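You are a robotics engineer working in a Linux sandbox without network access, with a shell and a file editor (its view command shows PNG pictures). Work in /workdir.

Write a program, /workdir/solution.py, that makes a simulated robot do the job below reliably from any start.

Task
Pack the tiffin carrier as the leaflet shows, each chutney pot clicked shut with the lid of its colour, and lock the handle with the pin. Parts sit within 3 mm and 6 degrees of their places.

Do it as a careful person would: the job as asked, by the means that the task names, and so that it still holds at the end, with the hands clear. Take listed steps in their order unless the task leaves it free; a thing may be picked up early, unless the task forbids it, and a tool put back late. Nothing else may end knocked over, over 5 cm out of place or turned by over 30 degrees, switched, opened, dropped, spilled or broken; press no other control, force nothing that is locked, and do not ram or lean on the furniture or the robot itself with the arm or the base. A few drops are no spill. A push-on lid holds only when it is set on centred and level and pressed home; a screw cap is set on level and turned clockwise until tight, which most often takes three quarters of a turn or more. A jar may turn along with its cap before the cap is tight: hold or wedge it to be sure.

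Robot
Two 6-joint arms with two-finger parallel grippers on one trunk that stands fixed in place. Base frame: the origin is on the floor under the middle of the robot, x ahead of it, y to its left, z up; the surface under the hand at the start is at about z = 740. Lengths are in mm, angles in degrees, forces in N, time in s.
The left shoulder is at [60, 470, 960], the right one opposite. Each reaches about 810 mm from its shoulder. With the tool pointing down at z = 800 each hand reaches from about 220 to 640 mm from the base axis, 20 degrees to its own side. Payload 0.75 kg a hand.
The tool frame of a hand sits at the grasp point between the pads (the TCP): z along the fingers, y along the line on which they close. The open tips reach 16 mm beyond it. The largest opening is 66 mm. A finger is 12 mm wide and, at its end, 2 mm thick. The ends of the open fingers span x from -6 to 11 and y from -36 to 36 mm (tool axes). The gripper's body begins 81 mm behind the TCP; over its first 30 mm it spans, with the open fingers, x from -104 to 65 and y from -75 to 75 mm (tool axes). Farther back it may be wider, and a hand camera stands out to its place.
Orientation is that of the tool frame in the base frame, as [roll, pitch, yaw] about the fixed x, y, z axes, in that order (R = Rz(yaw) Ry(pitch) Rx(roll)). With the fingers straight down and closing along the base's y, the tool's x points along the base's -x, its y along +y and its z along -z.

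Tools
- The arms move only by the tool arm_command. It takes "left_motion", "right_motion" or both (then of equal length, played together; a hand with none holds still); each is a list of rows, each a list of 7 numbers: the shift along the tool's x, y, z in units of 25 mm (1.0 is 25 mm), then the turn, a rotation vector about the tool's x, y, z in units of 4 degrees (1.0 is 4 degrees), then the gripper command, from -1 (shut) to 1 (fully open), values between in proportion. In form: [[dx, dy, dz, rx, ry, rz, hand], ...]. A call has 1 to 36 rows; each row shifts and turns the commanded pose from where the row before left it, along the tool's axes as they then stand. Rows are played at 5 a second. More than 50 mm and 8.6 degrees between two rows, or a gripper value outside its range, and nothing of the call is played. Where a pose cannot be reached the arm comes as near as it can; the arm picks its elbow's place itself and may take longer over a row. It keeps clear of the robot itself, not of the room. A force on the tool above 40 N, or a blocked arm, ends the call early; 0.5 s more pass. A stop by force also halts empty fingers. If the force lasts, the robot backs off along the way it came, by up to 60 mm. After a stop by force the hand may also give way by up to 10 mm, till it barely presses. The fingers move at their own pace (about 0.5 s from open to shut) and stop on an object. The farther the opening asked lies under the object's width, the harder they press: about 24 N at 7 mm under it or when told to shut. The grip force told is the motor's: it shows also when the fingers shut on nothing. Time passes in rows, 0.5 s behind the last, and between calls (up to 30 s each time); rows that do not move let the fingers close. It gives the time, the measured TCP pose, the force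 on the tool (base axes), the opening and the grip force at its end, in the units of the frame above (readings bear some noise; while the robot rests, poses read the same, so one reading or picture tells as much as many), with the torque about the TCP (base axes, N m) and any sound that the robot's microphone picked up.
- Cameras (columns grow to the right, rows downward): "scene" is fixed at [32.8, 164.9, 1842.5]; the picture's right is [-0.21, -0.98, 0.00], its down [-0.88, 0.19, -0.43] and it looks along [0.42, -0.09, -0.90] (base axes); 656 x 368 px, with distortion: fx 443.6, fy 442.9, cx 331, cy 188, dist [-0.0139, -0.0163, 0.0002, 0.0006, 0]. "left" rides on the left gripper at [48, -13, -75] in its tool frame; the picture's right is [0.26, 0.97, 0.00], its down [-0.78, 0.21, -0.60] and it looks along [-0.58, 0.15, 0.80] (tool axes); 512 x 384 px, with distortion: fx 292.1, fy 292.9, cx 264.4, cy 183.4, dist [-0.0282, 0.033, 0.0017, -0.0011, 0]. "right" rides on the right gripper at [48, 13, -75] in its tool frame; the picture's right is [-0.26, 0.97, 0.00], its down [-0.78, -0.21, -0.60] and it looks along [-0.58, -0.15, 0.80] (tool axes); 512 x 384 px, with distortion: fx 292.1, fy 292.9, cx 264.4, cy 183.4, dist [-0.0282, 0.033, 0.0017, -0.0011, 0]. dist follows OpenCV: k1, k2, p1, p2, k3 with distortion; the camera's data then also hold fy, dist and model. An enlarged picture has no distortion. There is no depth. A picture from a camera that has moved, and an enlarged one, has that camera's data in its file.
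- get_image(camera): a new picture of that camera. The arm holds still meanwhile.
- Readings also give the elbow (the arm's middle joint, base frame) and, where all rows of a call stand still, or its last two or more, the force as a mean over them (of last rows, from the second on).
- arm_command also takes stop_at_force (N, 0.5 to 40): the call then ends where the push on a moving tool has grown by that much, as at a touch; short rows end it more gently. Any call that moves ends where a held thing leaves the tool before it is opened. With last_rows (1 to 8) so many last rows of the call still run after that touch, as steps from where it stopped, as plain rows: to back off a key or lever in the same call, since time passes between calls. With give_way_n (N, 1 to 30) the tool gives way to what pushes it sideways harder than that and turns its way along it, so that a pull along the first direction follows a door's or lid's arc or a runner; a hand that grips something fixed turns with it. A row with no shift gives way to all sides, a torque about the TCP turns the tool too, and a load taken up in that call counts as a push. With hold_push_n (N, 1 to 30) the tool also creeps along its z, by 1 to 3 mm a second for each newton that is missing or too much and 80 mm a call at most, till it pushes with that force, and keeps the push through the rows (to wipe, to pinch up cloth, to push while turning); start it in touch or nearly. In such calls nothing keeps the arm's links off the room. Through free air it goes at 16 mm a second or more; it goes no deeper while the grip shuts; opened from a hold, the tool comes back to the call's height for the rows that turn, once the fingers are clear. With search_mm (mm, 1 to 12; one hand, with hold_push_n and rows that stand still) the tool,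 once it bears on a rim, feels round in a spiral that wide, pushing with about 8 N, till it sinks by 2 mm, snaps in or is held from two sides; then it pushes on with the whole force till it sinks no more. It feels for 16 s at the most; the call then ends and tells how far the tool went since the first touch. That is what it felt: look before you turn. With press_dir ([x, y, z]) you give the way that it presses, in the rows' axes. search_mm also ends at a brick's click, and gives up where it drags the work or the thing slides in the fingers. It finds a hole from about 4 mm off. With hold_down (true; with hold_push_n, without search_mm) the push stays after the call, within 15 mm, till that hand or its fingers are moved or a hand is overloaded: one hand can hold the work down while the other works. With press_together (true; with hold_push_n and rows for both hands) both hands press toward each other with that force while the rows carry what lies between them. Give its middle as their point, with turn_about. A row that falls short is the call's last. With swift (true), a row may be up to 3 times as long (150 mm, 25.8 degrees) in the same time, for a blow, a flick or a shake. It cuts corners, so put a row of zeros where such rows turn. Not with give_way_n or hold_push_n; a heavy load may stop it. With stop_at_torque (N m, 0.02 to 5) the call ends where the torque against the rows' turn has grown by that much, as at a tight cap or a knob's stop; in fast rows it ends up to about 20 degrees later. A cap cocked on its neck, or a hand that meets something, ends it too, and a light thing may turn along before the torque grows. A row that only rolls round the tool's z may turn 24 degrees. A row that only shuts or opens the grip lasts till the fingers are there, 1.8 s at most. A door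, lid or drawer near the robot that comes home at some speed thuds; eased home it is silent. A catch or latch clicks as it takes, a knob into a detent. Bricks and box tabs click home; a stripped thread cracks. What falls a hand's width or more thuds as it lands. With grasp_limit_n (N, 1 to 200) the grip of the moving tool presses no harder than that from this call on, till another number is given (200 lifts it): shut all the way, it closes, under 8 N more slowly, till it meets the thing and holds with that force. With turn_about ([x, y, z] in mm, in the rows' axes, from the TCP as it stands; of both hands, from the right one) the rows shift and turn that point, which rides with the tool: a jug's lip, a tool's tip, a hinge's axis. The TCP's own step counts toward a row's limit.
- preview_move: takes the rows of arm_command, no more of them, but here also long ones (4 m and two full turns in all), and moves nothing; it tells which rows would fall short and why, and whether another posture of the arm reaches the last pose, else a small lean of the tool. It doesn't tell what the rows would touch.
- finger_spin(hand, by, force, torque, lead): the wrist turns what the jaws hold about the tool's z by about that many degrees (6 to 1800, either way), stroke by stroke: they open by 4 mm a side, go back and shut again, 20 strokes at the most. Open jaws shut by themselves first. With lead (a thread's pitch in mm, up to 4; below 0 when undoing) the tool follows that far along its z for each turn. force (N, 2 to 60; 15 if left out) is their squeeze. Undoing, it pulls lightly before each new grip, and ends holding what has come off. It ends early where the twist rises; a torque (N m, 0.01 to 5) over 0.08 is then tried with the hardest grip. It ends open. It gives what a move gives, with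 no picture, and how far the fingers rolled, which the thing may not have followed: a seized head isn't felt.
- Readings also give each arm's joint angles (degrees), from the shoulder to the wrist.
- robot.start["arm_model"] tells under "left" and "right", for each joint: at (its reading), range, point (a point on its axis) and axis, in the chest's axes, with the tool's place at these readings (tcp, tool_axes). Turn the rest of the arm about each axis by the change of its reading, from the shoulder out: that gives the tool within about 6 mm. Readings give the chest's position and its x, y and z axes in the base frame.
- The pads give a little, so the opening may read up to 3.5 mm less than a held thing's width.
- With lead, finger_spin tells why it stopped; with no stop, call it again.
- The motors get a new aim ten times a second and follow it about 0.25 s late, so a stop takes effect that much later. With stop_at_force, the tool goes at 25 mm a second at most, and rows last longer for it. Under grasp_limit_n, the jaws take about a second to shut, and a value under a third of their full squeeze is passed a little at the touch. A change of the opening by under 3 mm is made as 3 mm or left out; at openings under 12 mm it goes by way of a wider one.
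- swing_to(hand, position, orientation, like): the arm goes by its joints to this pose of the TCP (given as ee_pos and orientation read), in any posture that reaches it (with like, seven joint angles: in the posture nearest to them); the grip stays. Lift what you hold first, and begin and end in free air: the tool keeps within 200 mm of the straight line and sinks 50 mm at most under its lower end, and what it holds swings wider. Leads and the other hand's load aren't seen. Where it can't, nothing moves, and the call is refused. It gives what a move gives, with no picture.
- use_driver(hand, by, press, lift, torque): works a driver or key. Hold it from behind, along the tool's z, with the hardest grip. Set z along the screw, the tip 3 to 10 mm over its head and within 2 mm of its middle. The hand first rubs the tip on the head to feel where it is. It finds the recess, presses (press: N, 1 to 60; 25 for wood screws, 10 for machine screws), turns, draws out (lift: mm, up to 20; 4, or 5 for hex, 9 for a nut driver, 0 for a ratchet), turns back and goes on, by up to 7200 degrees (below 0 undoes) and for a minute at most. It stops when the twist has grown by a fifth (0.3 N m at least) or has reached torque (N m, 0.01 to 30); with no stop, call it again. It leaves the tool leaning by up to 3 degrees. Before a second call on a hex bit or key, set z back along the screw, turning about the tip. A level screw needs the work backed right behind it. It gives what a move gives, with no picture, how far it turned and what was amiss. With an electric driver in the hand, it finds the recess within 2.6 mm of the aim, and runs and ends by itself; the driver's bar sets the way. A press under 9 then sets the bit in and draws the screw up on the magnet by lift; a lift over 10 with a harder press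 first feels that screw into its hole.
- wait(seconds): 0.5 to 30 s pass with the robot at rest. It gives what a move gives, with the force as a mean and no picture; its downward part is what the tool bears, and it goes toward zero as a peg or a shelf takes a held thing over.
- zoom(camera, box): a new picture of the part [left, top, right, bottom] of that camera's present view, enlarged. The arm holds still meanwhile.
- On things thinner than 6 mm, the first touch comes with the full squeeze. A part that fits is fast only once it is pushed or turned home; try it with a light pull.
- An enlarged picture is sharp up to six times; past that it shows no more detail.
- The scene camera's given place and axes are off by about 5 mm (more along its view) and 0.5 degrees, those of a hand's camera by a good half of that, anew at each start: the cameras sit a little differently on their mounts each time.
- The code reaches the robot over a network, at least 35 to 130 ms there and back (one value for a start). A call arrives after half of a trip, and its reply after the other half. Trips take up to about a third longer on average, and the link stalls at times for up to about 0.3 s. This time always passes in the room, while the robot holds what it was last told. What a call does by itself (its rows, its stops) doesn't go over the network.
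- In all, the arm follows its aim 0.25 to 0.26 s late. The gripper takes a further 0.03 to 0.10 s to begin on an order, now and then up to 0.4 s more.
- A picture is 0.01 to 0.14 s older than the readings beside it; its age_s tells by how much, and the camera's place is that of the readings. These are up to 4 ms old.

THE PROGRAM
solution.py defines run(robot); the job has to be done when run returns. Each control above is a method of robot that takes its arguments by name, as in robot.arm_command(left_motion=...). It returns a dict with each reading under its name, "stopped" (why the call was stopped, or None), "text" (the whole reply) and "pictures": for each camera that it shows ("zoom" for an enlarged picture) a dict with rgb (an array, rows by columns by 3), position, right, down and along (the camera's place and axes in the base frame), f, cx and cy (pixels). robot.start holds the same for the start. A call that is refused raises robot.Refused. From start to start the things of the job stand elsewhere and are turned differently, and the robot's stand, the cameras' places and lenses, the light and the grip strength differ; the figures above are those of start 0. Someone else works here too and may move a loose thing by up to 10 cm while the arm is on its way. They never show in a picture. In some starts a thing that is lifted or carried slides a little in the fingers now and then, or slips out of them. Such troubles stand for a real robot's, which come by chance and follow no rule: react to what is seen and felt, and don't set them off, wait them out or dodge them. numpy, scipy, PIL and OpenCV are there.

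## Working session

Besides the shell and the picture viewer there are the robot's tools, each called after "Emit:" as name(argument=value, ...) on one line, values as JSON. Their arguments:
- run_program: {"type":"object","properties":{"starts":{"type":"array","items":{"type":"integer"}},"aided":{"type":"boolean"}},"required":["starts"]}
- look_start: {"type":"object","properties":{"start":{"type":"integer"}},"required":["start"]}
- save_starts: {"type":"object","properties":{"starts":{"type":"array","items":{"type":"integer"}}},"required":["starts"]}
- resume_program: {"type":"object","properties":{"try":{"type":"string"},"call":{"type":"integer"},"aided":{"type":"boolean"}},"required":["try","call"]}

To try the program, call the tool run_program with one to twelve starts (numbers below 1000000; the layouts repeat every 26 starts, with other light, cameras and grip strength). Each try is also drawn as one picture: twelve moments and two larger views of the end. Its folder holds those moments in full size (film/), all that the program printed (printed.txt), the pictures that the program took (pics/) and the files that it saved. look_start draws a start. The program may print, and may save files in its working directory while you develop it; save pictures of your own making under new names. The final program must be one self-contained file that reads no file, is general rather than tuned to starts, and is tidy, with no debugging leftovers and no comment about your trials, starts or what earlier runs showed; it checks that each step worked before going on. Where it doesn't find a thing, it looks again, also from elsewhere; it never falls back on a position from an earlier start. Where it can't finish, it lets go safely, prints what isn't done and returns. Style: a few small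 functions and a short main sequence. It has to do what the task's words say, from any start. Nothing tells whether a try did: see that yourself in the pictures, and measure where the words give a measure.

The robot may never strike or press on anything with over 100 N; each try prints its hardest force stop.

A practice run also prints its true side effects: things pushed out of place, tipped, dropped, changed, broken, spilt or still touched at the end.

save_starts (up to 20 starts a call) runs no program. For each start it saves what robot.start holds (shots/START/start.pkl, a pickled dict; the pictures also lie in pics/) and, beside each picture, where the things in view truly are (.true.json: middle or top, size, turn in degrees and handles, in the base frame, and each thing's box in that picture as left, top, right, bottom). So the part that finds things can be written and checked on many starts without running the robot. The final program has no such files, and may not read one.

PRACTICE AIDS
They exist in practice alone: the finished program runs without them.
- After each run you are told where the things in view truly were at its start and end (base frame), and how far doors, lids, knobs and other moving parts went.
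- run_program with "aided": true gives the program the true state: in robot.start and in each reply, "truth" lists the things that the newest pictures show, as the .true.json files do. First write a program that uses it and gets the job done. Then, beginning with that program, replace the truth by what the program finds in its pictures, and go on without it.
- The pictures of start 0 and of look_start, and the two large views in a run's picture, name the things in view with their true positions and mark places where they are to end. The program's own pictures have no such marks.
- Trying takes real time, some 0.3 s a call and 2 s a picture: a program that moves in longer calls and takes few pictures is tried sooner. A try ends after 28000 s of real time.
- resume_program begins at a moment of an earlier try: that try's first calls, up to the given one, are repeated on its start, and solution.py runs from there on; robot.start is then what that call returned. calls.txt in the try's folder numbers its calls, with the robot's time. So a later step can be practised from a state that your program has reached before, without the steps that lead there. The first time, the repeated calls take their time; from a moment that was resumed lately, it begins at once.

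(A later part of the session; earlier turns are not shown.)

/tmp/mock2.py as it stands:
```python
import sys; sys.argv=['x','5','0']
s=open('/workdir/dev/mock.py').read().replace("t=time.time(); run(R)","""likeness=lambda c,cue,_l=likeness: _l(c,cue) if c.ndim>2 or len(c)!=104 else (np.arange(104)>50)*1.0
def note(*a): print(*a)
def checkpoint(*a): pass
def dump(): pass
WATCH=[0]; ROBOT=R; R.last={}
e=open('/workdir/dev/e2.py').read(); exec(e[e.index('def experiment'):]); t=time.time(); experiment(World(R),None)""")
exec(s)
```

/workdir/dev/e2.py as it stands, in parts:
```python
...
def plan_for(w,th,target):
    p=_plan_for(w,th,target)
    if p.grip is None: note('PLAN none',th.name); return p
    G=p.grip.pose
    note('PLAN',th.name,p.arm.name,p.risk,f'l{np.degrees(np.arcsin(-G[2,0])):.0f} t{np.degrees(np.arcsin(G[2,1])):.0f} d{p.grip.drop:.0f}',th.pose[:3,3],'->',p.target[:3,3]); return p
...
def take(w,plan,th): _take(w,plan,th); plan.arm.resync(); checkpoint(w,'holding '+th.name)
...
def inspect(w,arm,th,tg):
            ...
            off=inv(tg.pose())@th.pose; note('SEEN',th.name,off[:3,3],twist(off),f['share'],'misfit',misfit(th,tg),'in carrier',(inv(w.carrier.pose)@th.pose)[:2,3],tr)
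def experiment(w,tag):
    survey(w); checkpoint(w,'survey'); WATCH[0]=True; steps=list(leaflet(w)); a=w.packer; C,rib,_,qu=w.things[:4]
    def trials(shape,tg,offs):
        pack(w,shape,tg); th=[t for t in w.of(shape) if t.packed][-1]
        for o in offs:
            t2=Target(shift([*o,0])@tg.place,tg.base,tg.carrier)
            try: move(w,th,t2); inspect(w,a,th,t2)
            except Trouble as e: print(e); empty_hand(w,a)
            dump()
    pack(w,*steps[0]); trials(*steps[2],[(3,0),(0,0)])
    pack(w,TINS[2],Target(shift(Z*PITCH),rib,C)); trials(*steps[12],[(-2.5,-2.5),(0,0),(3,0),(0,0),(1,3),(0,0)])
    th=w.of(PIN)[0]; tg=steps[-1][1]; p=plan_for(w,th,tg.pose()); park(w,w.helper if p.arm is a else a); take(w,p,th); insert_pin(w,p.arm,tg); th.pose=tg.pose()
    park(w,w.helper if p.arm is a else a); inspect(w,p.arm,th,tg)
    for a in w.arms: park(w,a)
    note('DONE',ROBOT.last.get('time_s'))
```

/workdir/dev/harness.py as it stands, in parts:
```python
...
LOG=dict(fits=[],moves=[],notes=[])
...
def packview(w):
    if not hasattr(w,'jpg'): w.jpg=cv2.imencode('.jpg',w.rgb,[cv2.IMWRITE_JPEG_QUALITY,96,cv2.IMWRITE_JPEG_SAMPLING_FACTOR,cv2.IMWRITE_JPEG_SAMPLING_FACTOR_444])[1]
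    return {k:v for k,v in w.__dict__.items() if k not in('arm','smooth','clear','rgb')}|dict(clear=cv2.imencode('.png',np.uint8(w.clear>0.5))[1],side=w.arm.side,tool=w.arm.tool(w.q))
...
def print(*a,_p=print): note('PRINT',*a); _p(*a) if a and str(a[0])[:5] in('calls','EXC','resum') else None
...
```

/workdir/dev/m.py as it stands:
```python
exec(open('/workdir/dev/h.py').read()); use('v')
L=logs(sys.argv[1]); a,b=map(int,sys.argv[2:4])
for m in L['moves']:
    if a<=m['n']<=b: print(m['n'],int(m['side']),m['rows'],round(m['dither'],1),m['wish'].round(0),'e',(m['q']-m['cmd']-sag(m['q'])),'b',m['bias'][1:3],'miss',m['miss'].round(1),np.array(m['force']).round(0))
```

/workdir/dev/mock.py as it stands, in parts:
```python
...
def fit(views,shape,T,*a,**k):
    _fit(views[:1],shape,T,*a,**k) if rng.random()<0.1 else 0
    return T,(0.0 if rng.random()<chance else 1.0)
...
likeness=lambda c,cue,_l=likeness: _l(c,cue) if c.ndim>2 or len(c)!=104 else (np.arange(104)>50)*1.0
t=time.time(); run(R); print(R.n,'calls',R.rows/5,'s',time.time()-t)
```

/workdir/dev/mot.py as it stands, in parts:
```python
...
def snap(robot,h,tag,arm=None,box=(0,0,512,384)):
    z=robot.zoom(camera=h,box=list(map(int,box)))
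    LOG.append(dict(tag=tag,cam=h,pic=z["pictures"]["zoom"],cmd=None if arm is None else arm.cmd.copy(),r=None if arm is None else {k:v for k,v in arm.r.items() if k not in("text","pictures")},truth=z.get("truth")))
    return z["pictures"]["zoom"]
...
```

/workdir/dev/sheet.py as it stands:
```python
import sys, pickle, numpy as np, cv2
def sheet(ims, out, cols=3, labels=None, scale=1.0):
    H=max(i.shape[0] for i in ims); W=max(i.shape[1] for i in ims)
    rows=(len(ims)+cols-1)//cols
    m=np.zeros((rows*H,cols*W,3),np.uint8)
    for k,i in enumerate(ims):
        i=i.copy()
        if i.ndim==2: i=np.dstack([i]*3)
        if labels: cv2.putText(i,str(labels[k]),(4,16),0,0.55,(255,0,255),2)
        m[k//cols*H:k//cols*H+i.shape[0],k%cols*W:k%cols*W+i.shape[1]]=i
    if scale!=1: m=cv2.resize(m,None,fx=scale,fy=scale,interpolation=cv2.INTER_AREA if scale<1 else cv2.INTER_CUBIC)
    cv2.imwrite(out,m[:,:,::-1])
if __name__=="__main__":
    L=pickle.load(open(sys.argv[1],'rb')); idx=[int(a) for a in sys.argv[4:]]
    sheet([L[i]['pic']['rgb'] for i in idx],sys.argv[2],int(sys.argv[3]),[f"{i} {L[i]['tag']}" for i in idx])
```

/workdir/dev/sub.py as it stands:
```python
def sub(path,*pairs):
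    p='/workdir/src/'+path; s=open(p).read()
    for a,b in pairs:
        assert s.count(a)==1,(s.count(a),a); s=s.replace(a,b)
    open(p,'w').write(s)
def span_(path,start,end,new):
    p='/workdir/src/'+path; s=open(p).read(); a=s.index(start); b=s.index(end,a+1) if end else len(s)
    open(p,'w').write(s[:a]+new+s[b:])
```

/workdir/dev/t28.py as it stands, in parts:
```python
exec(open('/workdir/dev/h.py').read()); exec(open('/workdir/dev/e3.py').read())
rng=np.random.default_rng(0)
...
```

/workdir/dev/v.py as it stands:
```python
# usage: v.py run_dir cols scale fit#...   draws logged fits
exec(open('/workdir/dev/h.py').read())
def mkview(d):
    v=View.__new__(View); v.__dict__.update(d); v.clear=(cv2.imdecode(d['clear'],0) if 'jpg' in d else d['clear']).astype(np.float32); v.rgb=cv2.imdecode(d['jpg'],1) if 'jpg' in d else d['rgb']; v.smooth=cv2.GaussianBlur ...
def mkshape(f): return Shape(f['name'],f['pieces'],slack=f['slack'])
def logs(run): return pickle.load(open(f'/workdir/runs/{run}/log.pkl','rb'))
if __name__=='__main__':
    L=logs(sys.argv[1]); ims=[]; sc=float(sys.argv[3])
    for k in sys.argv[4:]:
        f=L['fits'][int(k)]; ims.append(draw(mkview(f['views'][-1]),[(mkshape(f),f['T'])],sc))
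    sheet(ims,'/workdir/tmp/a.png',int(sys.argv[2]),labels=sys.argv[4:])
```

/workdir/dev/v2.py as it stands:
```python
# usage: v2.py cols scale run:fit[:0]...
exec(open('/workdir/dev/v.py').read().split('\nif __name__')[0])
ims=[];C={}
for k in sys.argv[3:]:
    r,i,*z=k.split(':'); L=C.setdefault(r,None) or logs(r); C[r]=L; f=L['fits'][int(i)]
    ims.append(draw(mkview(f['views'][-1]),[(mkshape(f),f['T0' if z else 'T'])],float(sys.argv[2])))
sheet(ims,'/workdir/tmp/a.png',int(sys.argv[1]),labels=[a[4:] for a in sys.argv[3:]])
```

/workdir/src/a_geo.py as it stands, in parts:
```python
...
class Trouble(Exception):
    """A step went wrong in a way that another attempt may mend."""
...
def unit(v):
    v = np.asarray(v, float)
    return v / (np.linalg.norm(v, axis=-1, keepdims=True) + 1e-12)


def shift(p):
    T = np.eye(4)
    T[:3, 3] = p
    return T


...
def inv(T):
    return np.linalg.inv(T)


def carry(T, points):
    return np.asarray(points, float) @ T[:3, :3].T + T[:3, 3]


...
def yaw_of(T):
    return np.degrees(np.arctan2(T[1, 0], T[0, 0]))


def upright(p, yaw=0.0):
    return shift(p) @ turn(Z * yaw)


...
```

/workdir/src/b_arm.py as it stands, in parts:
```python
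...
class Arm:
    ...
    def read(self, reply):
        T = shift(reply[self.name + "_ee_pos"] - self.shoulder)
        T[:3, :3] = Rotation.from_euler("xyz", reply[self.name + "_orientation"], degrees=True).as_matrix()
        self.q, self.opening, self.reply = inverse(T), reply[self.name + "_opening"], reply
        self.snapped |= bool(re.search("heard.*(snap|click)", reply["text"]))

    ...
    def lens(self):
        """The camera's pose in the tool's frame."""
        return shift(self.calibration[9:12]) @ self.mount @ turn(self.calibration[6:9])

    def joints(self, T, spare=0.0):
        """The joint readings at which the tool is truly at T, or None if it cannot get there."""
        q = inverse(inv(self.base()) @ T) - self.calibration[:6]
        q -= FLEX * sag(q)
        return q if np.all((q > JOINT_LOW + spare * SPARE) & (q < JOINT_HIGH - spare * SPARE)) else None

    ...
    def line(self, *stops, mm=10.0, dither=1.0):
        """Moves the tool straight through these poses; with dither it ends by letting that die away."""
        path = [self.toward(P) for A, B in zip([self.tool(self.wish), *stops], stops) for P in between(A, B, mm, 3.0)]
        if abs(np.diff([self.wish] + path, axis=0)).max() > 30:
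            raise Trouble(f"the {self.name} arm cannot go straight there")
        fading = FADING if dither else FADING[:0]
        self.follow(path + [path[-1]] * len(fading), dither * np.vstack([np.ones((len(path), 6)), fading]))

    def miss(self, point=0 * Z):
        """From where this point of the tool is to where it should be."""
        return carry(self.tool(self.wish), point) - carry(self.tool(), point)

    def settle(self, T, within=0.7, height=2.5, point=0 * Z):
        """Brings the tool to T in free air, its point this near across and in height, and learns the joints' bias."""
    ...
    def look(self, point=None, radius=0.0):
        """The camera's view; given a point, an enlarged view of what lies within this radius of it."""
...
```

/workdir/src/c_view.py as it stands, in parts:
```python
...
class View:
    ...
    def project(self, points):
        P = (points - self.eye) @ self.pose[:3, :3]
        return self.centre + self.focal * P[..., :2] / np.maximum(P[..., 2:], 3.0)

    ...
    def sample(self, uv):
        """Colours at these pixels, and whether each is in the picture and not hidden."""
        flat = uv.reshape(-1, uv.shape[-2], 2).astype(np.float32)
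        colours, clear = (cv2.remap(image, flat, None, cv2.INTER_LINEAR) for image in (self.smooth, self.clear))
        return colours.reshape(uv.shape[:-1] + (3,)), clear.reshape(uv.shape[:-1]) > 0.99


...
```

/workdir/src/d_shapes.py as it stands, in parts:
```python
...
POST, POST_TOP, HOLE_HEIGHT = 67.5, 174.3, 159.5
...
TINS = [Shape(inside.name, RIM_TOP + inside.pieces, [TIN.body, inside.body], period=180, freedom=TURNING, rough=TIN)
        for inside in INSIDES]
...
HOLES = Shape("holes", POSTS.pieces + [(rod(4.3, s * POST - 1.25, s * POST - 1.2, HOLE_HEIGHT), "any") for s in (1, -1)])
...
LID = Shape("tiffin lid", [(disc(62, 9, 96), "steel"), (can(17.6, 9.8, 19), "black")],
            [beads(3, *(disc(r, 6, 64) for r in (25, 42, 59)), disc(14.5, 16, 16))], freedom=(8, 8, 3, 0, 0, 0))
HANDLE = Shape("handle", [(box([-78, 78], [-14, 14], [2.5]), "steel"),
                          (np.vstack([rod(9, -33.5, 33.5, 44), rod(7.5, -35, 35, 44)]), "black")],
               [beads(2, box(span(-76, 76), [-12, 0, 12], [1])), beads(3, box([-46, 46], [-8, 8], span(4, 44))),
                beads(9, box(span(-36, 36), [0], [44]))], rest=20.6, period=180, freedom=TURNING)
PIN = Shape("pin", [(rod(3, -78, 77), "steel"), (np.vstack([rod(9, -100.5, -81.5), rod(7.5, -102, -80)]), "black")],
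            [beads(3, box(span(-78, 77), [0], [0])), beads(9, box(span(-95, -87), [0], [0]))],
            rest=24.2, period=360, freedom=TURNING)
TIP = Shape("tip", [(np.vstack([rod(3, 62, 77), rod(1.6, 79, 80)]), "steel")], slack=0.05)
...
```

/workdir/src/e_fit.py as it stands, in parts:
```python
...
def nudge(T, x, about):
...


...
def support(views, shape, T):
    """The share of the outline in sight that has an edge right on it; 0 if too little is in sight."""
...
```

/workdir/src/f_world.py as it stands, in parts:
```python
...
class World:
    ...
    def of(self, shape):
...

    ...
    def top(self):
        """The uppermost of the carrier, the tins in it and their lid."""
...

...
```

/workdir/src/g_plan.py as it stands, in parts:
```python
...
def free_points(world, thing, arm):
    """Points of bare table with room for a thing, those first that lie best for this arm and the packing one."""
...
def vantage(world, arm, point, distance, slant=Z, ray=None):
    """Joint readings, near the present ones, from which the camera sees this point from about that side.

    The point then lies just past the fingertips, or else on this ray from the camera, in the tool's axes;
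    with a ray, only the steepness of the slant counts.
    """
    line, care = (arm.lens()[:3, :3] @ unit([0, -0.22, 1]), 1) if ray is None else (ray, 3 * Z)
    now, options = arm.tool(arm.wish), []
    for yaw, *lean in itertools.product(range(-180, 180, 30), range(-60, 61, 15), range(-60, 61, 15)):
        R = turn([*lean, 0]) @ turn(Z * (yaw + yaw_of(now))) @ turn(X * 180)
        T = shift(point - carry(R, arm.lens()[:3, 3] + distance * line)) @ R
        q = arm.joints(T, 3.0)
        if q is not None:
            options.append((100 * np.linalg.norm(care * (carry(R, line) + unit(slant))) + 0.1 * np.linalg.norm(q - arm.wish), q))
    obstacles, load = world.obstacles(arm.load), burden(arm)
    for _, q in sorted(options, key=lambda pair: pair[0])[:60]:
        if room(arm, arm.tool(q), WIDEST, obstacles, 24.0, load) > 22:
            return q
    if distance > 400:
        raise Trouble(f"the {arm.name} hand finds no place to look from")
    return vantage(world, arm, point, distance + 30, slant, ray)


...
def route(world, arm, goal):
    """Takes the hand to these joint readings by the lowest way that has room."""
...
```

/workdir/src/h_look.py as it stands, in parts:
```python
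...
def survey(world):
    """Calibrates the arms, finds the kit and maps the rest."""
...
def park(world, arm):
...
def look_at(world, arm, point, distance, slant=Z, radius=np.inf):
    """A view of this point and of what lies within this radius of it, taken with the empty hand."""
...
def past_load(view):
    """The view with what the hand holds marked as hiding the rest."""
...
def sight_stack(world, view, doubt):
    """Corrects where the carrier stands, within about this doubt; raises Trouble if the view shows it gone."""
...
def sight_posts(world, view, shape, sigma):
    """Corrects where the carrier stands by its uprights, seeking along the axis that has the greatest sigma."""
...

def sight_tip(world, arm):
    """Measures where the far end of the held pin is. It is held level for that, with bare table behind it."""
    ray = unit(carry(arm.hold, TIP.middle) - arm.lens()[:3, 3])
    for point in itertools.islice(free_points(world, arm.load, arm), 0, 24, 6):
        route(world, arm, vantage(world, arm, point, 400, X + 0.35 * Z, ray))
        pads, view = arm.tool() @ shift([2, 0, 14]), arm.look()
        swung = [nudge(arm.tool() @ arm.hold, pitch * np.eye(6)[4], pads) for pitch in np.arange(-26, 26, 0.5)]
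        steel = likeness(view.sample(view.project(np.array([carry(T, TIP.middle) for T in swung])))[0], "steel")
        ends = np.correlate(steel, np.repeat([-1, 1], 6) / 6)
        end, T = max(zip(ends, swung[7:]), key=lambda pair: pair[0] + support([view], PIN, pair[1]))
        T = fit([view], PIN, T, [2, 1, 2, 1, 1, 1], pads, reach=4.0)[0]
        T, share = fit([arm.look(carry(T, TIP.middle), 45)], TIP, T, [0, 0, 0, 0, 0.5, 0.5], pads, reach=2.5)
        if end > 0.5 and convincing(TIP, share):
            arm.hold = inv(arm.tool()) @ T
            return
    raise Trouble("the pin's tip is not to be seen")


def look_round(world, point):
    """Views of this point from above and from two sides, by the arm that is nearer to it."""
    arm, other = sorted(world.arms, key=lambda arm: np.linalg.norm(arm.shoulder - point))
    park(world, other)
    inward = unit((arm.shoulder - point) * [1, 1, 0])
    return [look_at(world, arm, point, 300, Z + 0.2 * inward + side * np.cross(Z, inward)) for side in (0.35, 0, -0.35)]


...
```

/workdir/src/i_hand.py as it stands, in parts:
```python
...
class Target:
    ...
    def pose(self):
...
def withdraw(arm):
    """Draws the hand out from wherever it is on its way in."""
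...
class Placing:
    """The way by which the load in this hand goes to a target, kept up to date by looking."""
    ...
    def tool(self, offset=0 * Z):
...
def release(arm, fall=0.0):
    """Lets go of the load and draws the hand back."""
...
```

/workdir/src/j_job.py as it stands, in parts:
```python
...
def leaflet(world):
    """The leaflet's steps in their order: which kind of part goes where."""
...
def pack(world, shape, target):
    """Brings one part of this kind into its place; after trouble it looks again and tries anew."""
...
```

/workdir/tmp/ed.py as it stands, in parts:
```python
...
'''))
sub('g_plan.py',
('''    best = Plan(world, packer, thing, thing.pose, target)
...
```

```bash
cd /workdir && python3 dev/v2.py 4 0.7 027_start31:136 027_start31:137 027_start31:140 027_start31:145 027_start31:147 027_start31:148 027_start31:149 027_start31:150 027_start31:151 027_start31:152 025_start12:657 025_start12:663 && python3 dev/m.py 027_start31 477 494 | cut -c1-150
```

```text
477 -1 21 1.4 [ 34.  21. 101.  33.  22. -83.] e [ 0.02  0.23 -0.03  0.06  0.09 -0.  ] b [ 0.09 -0.14] miss [ 0.2 -0.4  2.3] [ 1.  1. -2.]
478 -1 20 1.4 [ 34.  21. 101.  33.  22. -83.] e [ 0.02  0.3   0.35  0.05  0.16 -0.23] b [-0.07 -0.06] miss [2.1 1.  4.4] [-3. -1. -2.]
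479 -1 20 1.4 [ 34.  21. 101.  33.  22. -83.] e [ 0.15  0.16  0.1  -0.63  0.27  0.03] b [-0.16 -0.17] miss [ 0.9 -0.4  0.3] [-3. -0. -2.]
480 -1 20 1.4 [ 34.  21. 101.  33.  22. -83.] e [ 0.05  0.19  0.1   0.22  0.17 -0.54] b [-0.16 -0.15] miss [-0.  -0.5 -0.2] [-0.  1. -2.]
481 -1 32 1.4 [ 36.  22.  98.  29.  22. -78.] e [-0.08  0.05 -0.13  0.22  0.22 -0.55] b [-0.16 -0.15] miss [-1.7 -0.3 -3. ] [-1.  0. -0.]
482 -1 8 0.0 [ 33.  20. 103.  35.  22. -86.] e [ 0.13  0.25  0.09  0.03  0.01 -0.37] b [-0.16 -0.15] miss [-0.1 -0.8  0.2] [-2.  0. -2.]
483 -1 10 0.0 [  21.   39.   75.   21.   74. -115.] e [ 0.05  0.24 -0.31 -0.26  0.22 -0.19] b [-0.16 -0.15] miss [-2.  -0.4 -1.2] [-0.  0. -0.]
486 -1 8 0.0 [ 17.  58.  46.  24. 100. -83.] e [ 0.06  0.1  -0.69 -0.25  0.38  0.09] b [-0.16 -0.15] miss [-2.7 -0.5 -3.9] [-5. -2. -1.]
489 -1 19 0.0 [ 58.  40.  81.  41.  47. -31.] e [ 0.24  0.12  0.01 -0.22 -0.07  0.04] b [-0.16 -0.15] miss [ 0.5 -1.6 -1.1] [ 1.  2. -1.]
492 -1 3 0.0 [ 57.  41.  78.  40.  49. -25.] e [ 0.09  0.15  0.15 -0.39  0.03 -0.04] b [-0.16 -0.15] miss [-0.3  0.1  0.2] [ 2.  3. -0.]
```

View /workdir/tmp/a.png

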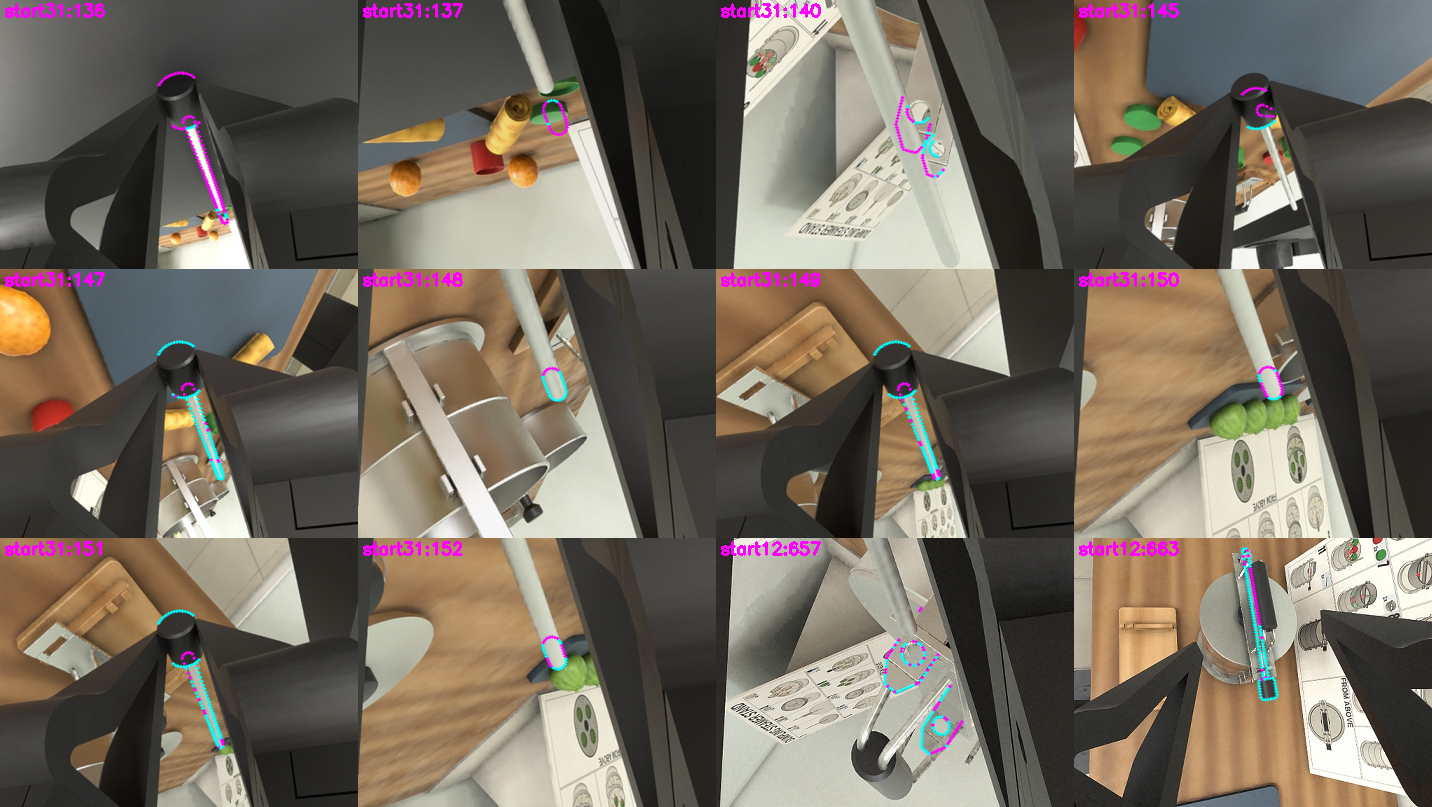

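```bash
cd /workdir && python3 dev/v2.py 4 0.7 027_start31:135 027_start31:138 027_start31:139 027_start31:146 && sed -n 1,30p dev/v.py && cat dev/m.py && sed -n 40,80p dev/h.py
```

```text
# usage: v.py run_dir cols scale fit#...   draws logged fits
exec(open('/workdir/dev/h.py').read())
def mkview(d):
    v=View.__new__(View); v.__dict__.update(d); v.clear=(cv2.imdecode(d['clear'],0) if 'jpg' in d else d['clear']).astype(np.float32); v.rgb=cv2.imdecode(d['jpg'],1) if 'jpg' in d else d['rgb']; v.smooth=cv2.GaussianBlur(v.rgb.astype(np.float32),(0,0),0.7); return v
def mkshape(f): return Shape(f['name'],f['pieces'],slack=f['slack'])
def logs(run): return pickle.load(open(f'/workdir/runs/{run}/log.pkl','rb'))
if __name__=='__main__':
    L=logs(sys.argv[1]); ims=[]; sc=float(sys.argv[3])
    for k in sys.argv[4:]:
        f=L['fits'][int(k)]; ims.append(draw(mkview(f['views'][-1]),[(mkshape(f),f['T'])],sc))
    sheet(ims,'/workdir/tmp/a.png',int(sys.argv[2]),labels=sys.argv[4:])
exec(open('/workdir/dev/h.py').read()); use('v')
L=logs(sys.argv[1]); a,b=map(int,sys.argv[2:4])
for m in L['moves']:
    if a<=m['n']<=b: print(m['n'],int(m['side']),m['rows'],round(m['dither'],1),m['wish'].round(0),'e',(m['q']-m['cmd']-sag(m['q'])),'b',m['bias'][1:3],'miss',m['miss'].round(1),np.array(m['force']).round(0))
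    D=pickle.load(open(f'/workdir/runs/{run}_start{st}/survey.pkl','rb'))
    class R: start=D['start']
    w=World(R); restore(w,pickle.load(open(f'/workdir/runs/{run}_start{st}/world.pkl','rb'))); return w
def state(w): return dict(cal=[a.calibration for a in w.arms],things=[(t.pose,t.packed) for t in w.things],clutter=w.clutter,ground=w.ground)
def restore(w,s):
    for a,c in zip(w.arms,s['cal']): a.calibration=c
    for t,(p,k) in zip(w.things,s["things"]): t.pose,t.packed=p,k or t.shape is CARRIER
    w.clutter,w.ground=s['clutter'],s['ground']
def topmap(w,s=0.5):
    im=np.full((int(760*s),int(1440*s),3),255,np.uint8); px=lambda p:(int((800-p[1])*s),int((920-p[0])*s))
    for p in w.ground: cv2.circle(im,px(p),1,(240,220,190),-1)
    O=w.obstacles()
    for p in O[np.argsort(O[:,2])]:
        c=cv2.applyColorMap(np.uint8([[np.clip((p[2]+p[3]-740)*1.3,0,255)]]),cv2.COLORMAP_JET)[0,0][::-1].tolist()
        cv2.circle(im,px(p),max(1,int(p[3]*s)),c,-1)
    return im
def use(name): exec(open(f'/workdir/dev/{name}.py').read().split('\nif __name__')[0],globals())
def loadck(run,ck=None):
    class R: start=pickle.load(open('/workdir/shots/0/start.pkl','rb'))
    fs=sorted(glob.glob(f'/workdir/runs/{run}/ck_*.pkl')); s=pickle.load(open(fs[0] if ck is None else f'/workdir/runs/{run}/ck_{ck:04d}.pkl','rb'))
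    w=World(R); restore(w,s); return w
def layout(st):
    return loadck({3:'022_start3',6:'022_start6',7:'022_start7',9:'022_start9',12:'022_start12'}[st]) if st in(3,6,7,9,12) else loadw(st) if st<13 else loadck(sorted(glob.glob(f'/workdir/runs/*_start{st}'))[0].split('/')[-1])
```

View /workdir/tmp/a.png

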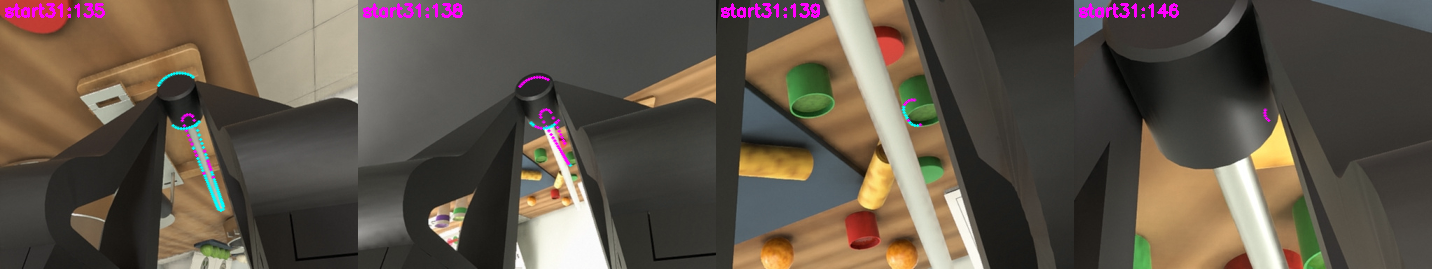

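```bash
cd /workdir && python3 - <<'E'
import sys; sys.path.insert(0,'dev')
from sub import *
span_('h_look.py','def sight_tip(','def look_round(','''def sight_tip(world, arm):
    """Measures where the far end of the held pin is, against changing stretches of table, till two findings agree."""
    tips = [carry(arm.hold, TIP.middle)]
    for point in itertools.islice(free_points(world, arm.load, arm), 0, 48, 6):
        route(world, arm, vantage(world, arm, point, 380, X + 0.5 * Z, unit(tips[0] - arm.lens()[:3, 3])))
        pads, view = arm.tool() @ shift([2, 0, 14]), arm.look()
        swung = [nudge(arm.tool() @ arm.hold, pitch * np.eye(6)[4], pads) for pitch in np.arange(-26, 26, 0.5)]
        steel = likeness(view.sample(view.project(np.array([carry(T, TIP.middle) for T in swung])))[0], "steel")
        ends = np.correlate(steel, np.repeat([-1, 1], 6) / 6)
        T = max(zip(ends, swung[7:]), key=lambda pair: pair[0] + 2 * support([view], PIN, pair[1]))[1]
        T = fit([view], PIN, T, [2, 1, 2, 1, 1, 1], pads, reach=4.0)[0]
        T, share = fit([arm.look(carry(T, TIP.middle), 45)], TIP, T, [0, 0, 0, 0, 0.5, 0.5], pads, reach=2.5)
        if share > 0.5:
            tips.append(carry(inv(arm.tool()) @ T, TIP.middle))
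            if np.linalg.norm(tips[:-1] - tips[-1], axis=1).min() < 4:
                arm.hold = inv(arm.tool()) @ T
                return
    raise Trouble("the pin's tip is not to be seen")


''')
sub('g_plan.py',('''        q = arm.joints(T, 3.0)
        if q is not None:
''','''        q = arm.joints(T, 3.0)
        if q is not None and T[0, 3] > 180:
'''))
s=open('dev/e1.py').read()
s=s[:s.index('def experiment')]+'''def snap(tag,w,a,*args):
    v=a.look(*args); T=ROBOT.last.get('truth') or []; h=[b for b in w.arms if b.load][0]
    LOG.setdefault('snaps',[]).append(dict(tag=tag,n=ROBOT.n,view=packview(v),hold=h.hold,htool=h.tool(),wish=h.tool(h.wish),carrier=w.carrier.pose,lid=w.top().pose,
        truth=[t for t in T if t['name'] in('tiffin pin','tiffin carrier','carrying handle')],things=[t.pose for t in w.things]))
    return v
def experiment(w,tag):
    survey(w); checkpoint(w,'survey'); WATCH[0]=True; steps=list(leaflet(w))
    for shape,tg in steps:
        if shape in (*TINS,LID,HANDLE): pack(w,shape,tg); dump()
    th=w.of(PIN)[0]; tg=steps[-1][1]; p=plan_for(w,th,tg.pose()); a=p.arm; b=w.helper if a is w.packer else w.packer; park(w,b)
    sight_stack(w, look_at(w, a, carry(w.top().pose, LID.middle), 240), 3.0)
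    take(w,p,th)
    for el in (0.35,0.6):
        for point in itertools.islice(free_points(w,th,a),3,24,7):
            route(w,a,vantage(w,a,point,380,X+el*Z,unit(carry(a.hold,TIP.middle)-a.lens()[:3,3])))
            snap(f'tip{el}',w,a); snap(f'tipz{el}',w,a,carry(a.tool()@a.hold,TIP.middle),90)
    for trial in range(2):
        try:
            sight_tip(w,a); pl=Placing(w,a,tg); C=lambda x:carry(w.carrier.pose,[x,0,HOLE_HEIGHT]); ahead=tg.pose()[:3,0]
            if b is w.packer: look_at(w,b,C(-30),290,Z+0.45*ahead+0.25*-X)
            def stage(t):
                snap(f'{trial} hand {t}',w,a,(C(-POST)+C(POST))/2 if t<140 else C(-POST),90 if t<140 else 50)
                if b is w.packer: snap(f'{trial} top {t}',w,b,C(-30-t/3),150)
                note('STAGE',trial,t,'miss',carry(inv(upright(0*Z,yaw_of(w.carrier.pose))),a.miss()),[(x['name'][-3:],x['centre'],x['yaw'],x['tilt']) for x in LOG['snaps'][-1]['truth'] if 'handle' not in x['name']])
            sight_posts(w, past_load(a.look(C(-POST), 50)), HOLES, [0.7, 1.2, 1, 0, 0, 0.5]); ahead=tg.pose()[:3,0]; side=np.cross(Z,ahead); aside=0*Z
            a.settle(pl.tool(-157*ahead),0.7,0.7,carry(a.hold,TIP.middle)); stage(157)
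            for out,mm in ((144,1.5),(131,3),(90,4),(50,4),(21,4),(21,4),(9,1.5),(3,1.5)):
                a.way=[pl.tool(o+aside) for o in pl.offsets]
                a.line(pl.tool(aside-out*ahead),mm=mm)
                if out not in (131,): stage(out)
                if out in(144,131,9,3) and a.miss()@ahead>3: note('BLOCKED',out); break
                if trial==0 and 20<out<131 and abs(a.miss()@side)>0.8: aside=aside-side*(a.miss()@side)
            else:
                if trial==1:
                    a.line(pl.tool(0.5*ahead),mm=3.0); a.way=[a.tool()@shift(-Z*k) for k in (0,20,50)]; release(a); th.pose=tg.pose(); park(w,b); inspect(w,a,th,tg); break
            a.line(*[pl.tool(aside-o*ahead) for o in (max(out,30),170)],mm=5.0); a.way=[]
            if b is w.packer: snap(f'{trial} top out',w,b,C(-30),150); sight_stack(w,b.look(C(0),130),2.0)
            park(w,b)
        except Trouble as e: print(e); withdraw(a)
        dump()
    note('DONE',ROBOT.last.get('time_s'))
'''
open('dev/e3.py','w').write(s)
s=open('/tmp/mock2.py').read().replace("e=open('/workdir/dev/e2.py').read(); exec(e[e.index('def experiment'):])","LOG={}; packview=lambda v:0; e=open('/workdir/dev/e3.py').read(); exec(e[e.index('def snap'):])")
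open('/tmp/mock3.py','w').write(s)
E
timeout 500 python3 /tmp/mock3.py 2>&1 | tail -22 | cut -c1-200; dev/mk.sh dev/e3.py
```

```text
STAGE 0 157 miss [ 0.02 -0.02  0.02] []
STAGE 0 144 miss [ 0.02 -0.02  0.01] []
STAGE 0 90 miss [ 0.02 -0.01 -0.  ] []
STAGE 0 50 miss [ 0.01 -0.01 -0.02] []
STAGE 0 21 miss [ 0.01 -0.   -0.03] []
STAGE 0 21 miss [ 0.01 -0.   -0.03] []
STAGE 0 9 miss [ 0.   -0.   -0.04] []
STAGE 0 3 miss [ 0.   -0.   -0.04] []
STAGE 1 157 miss [ 0.02 -0.02  0.02] []
STAGE 1 144 miss [ 0.02 -0.02  0.01] []
STAGE 1 90 miss [ 0.02 -0.01 -0.  ] []
STAGE 1 50 miss [ 0.01 -0.01 -0.02] []
STAGE 1 21 miss [ 0.01 -0.   -0.03] []
STAGE 1 21 miss [ 0.01 -0.   -0.03] []
STAGE 1 9 miss [ 0.   -0.   -0.04] []
STAGE 1 3 miss [ 0.   -0.   -0.04] []
DONE None
272 calls 660.0 s 5.9436023235321045
```

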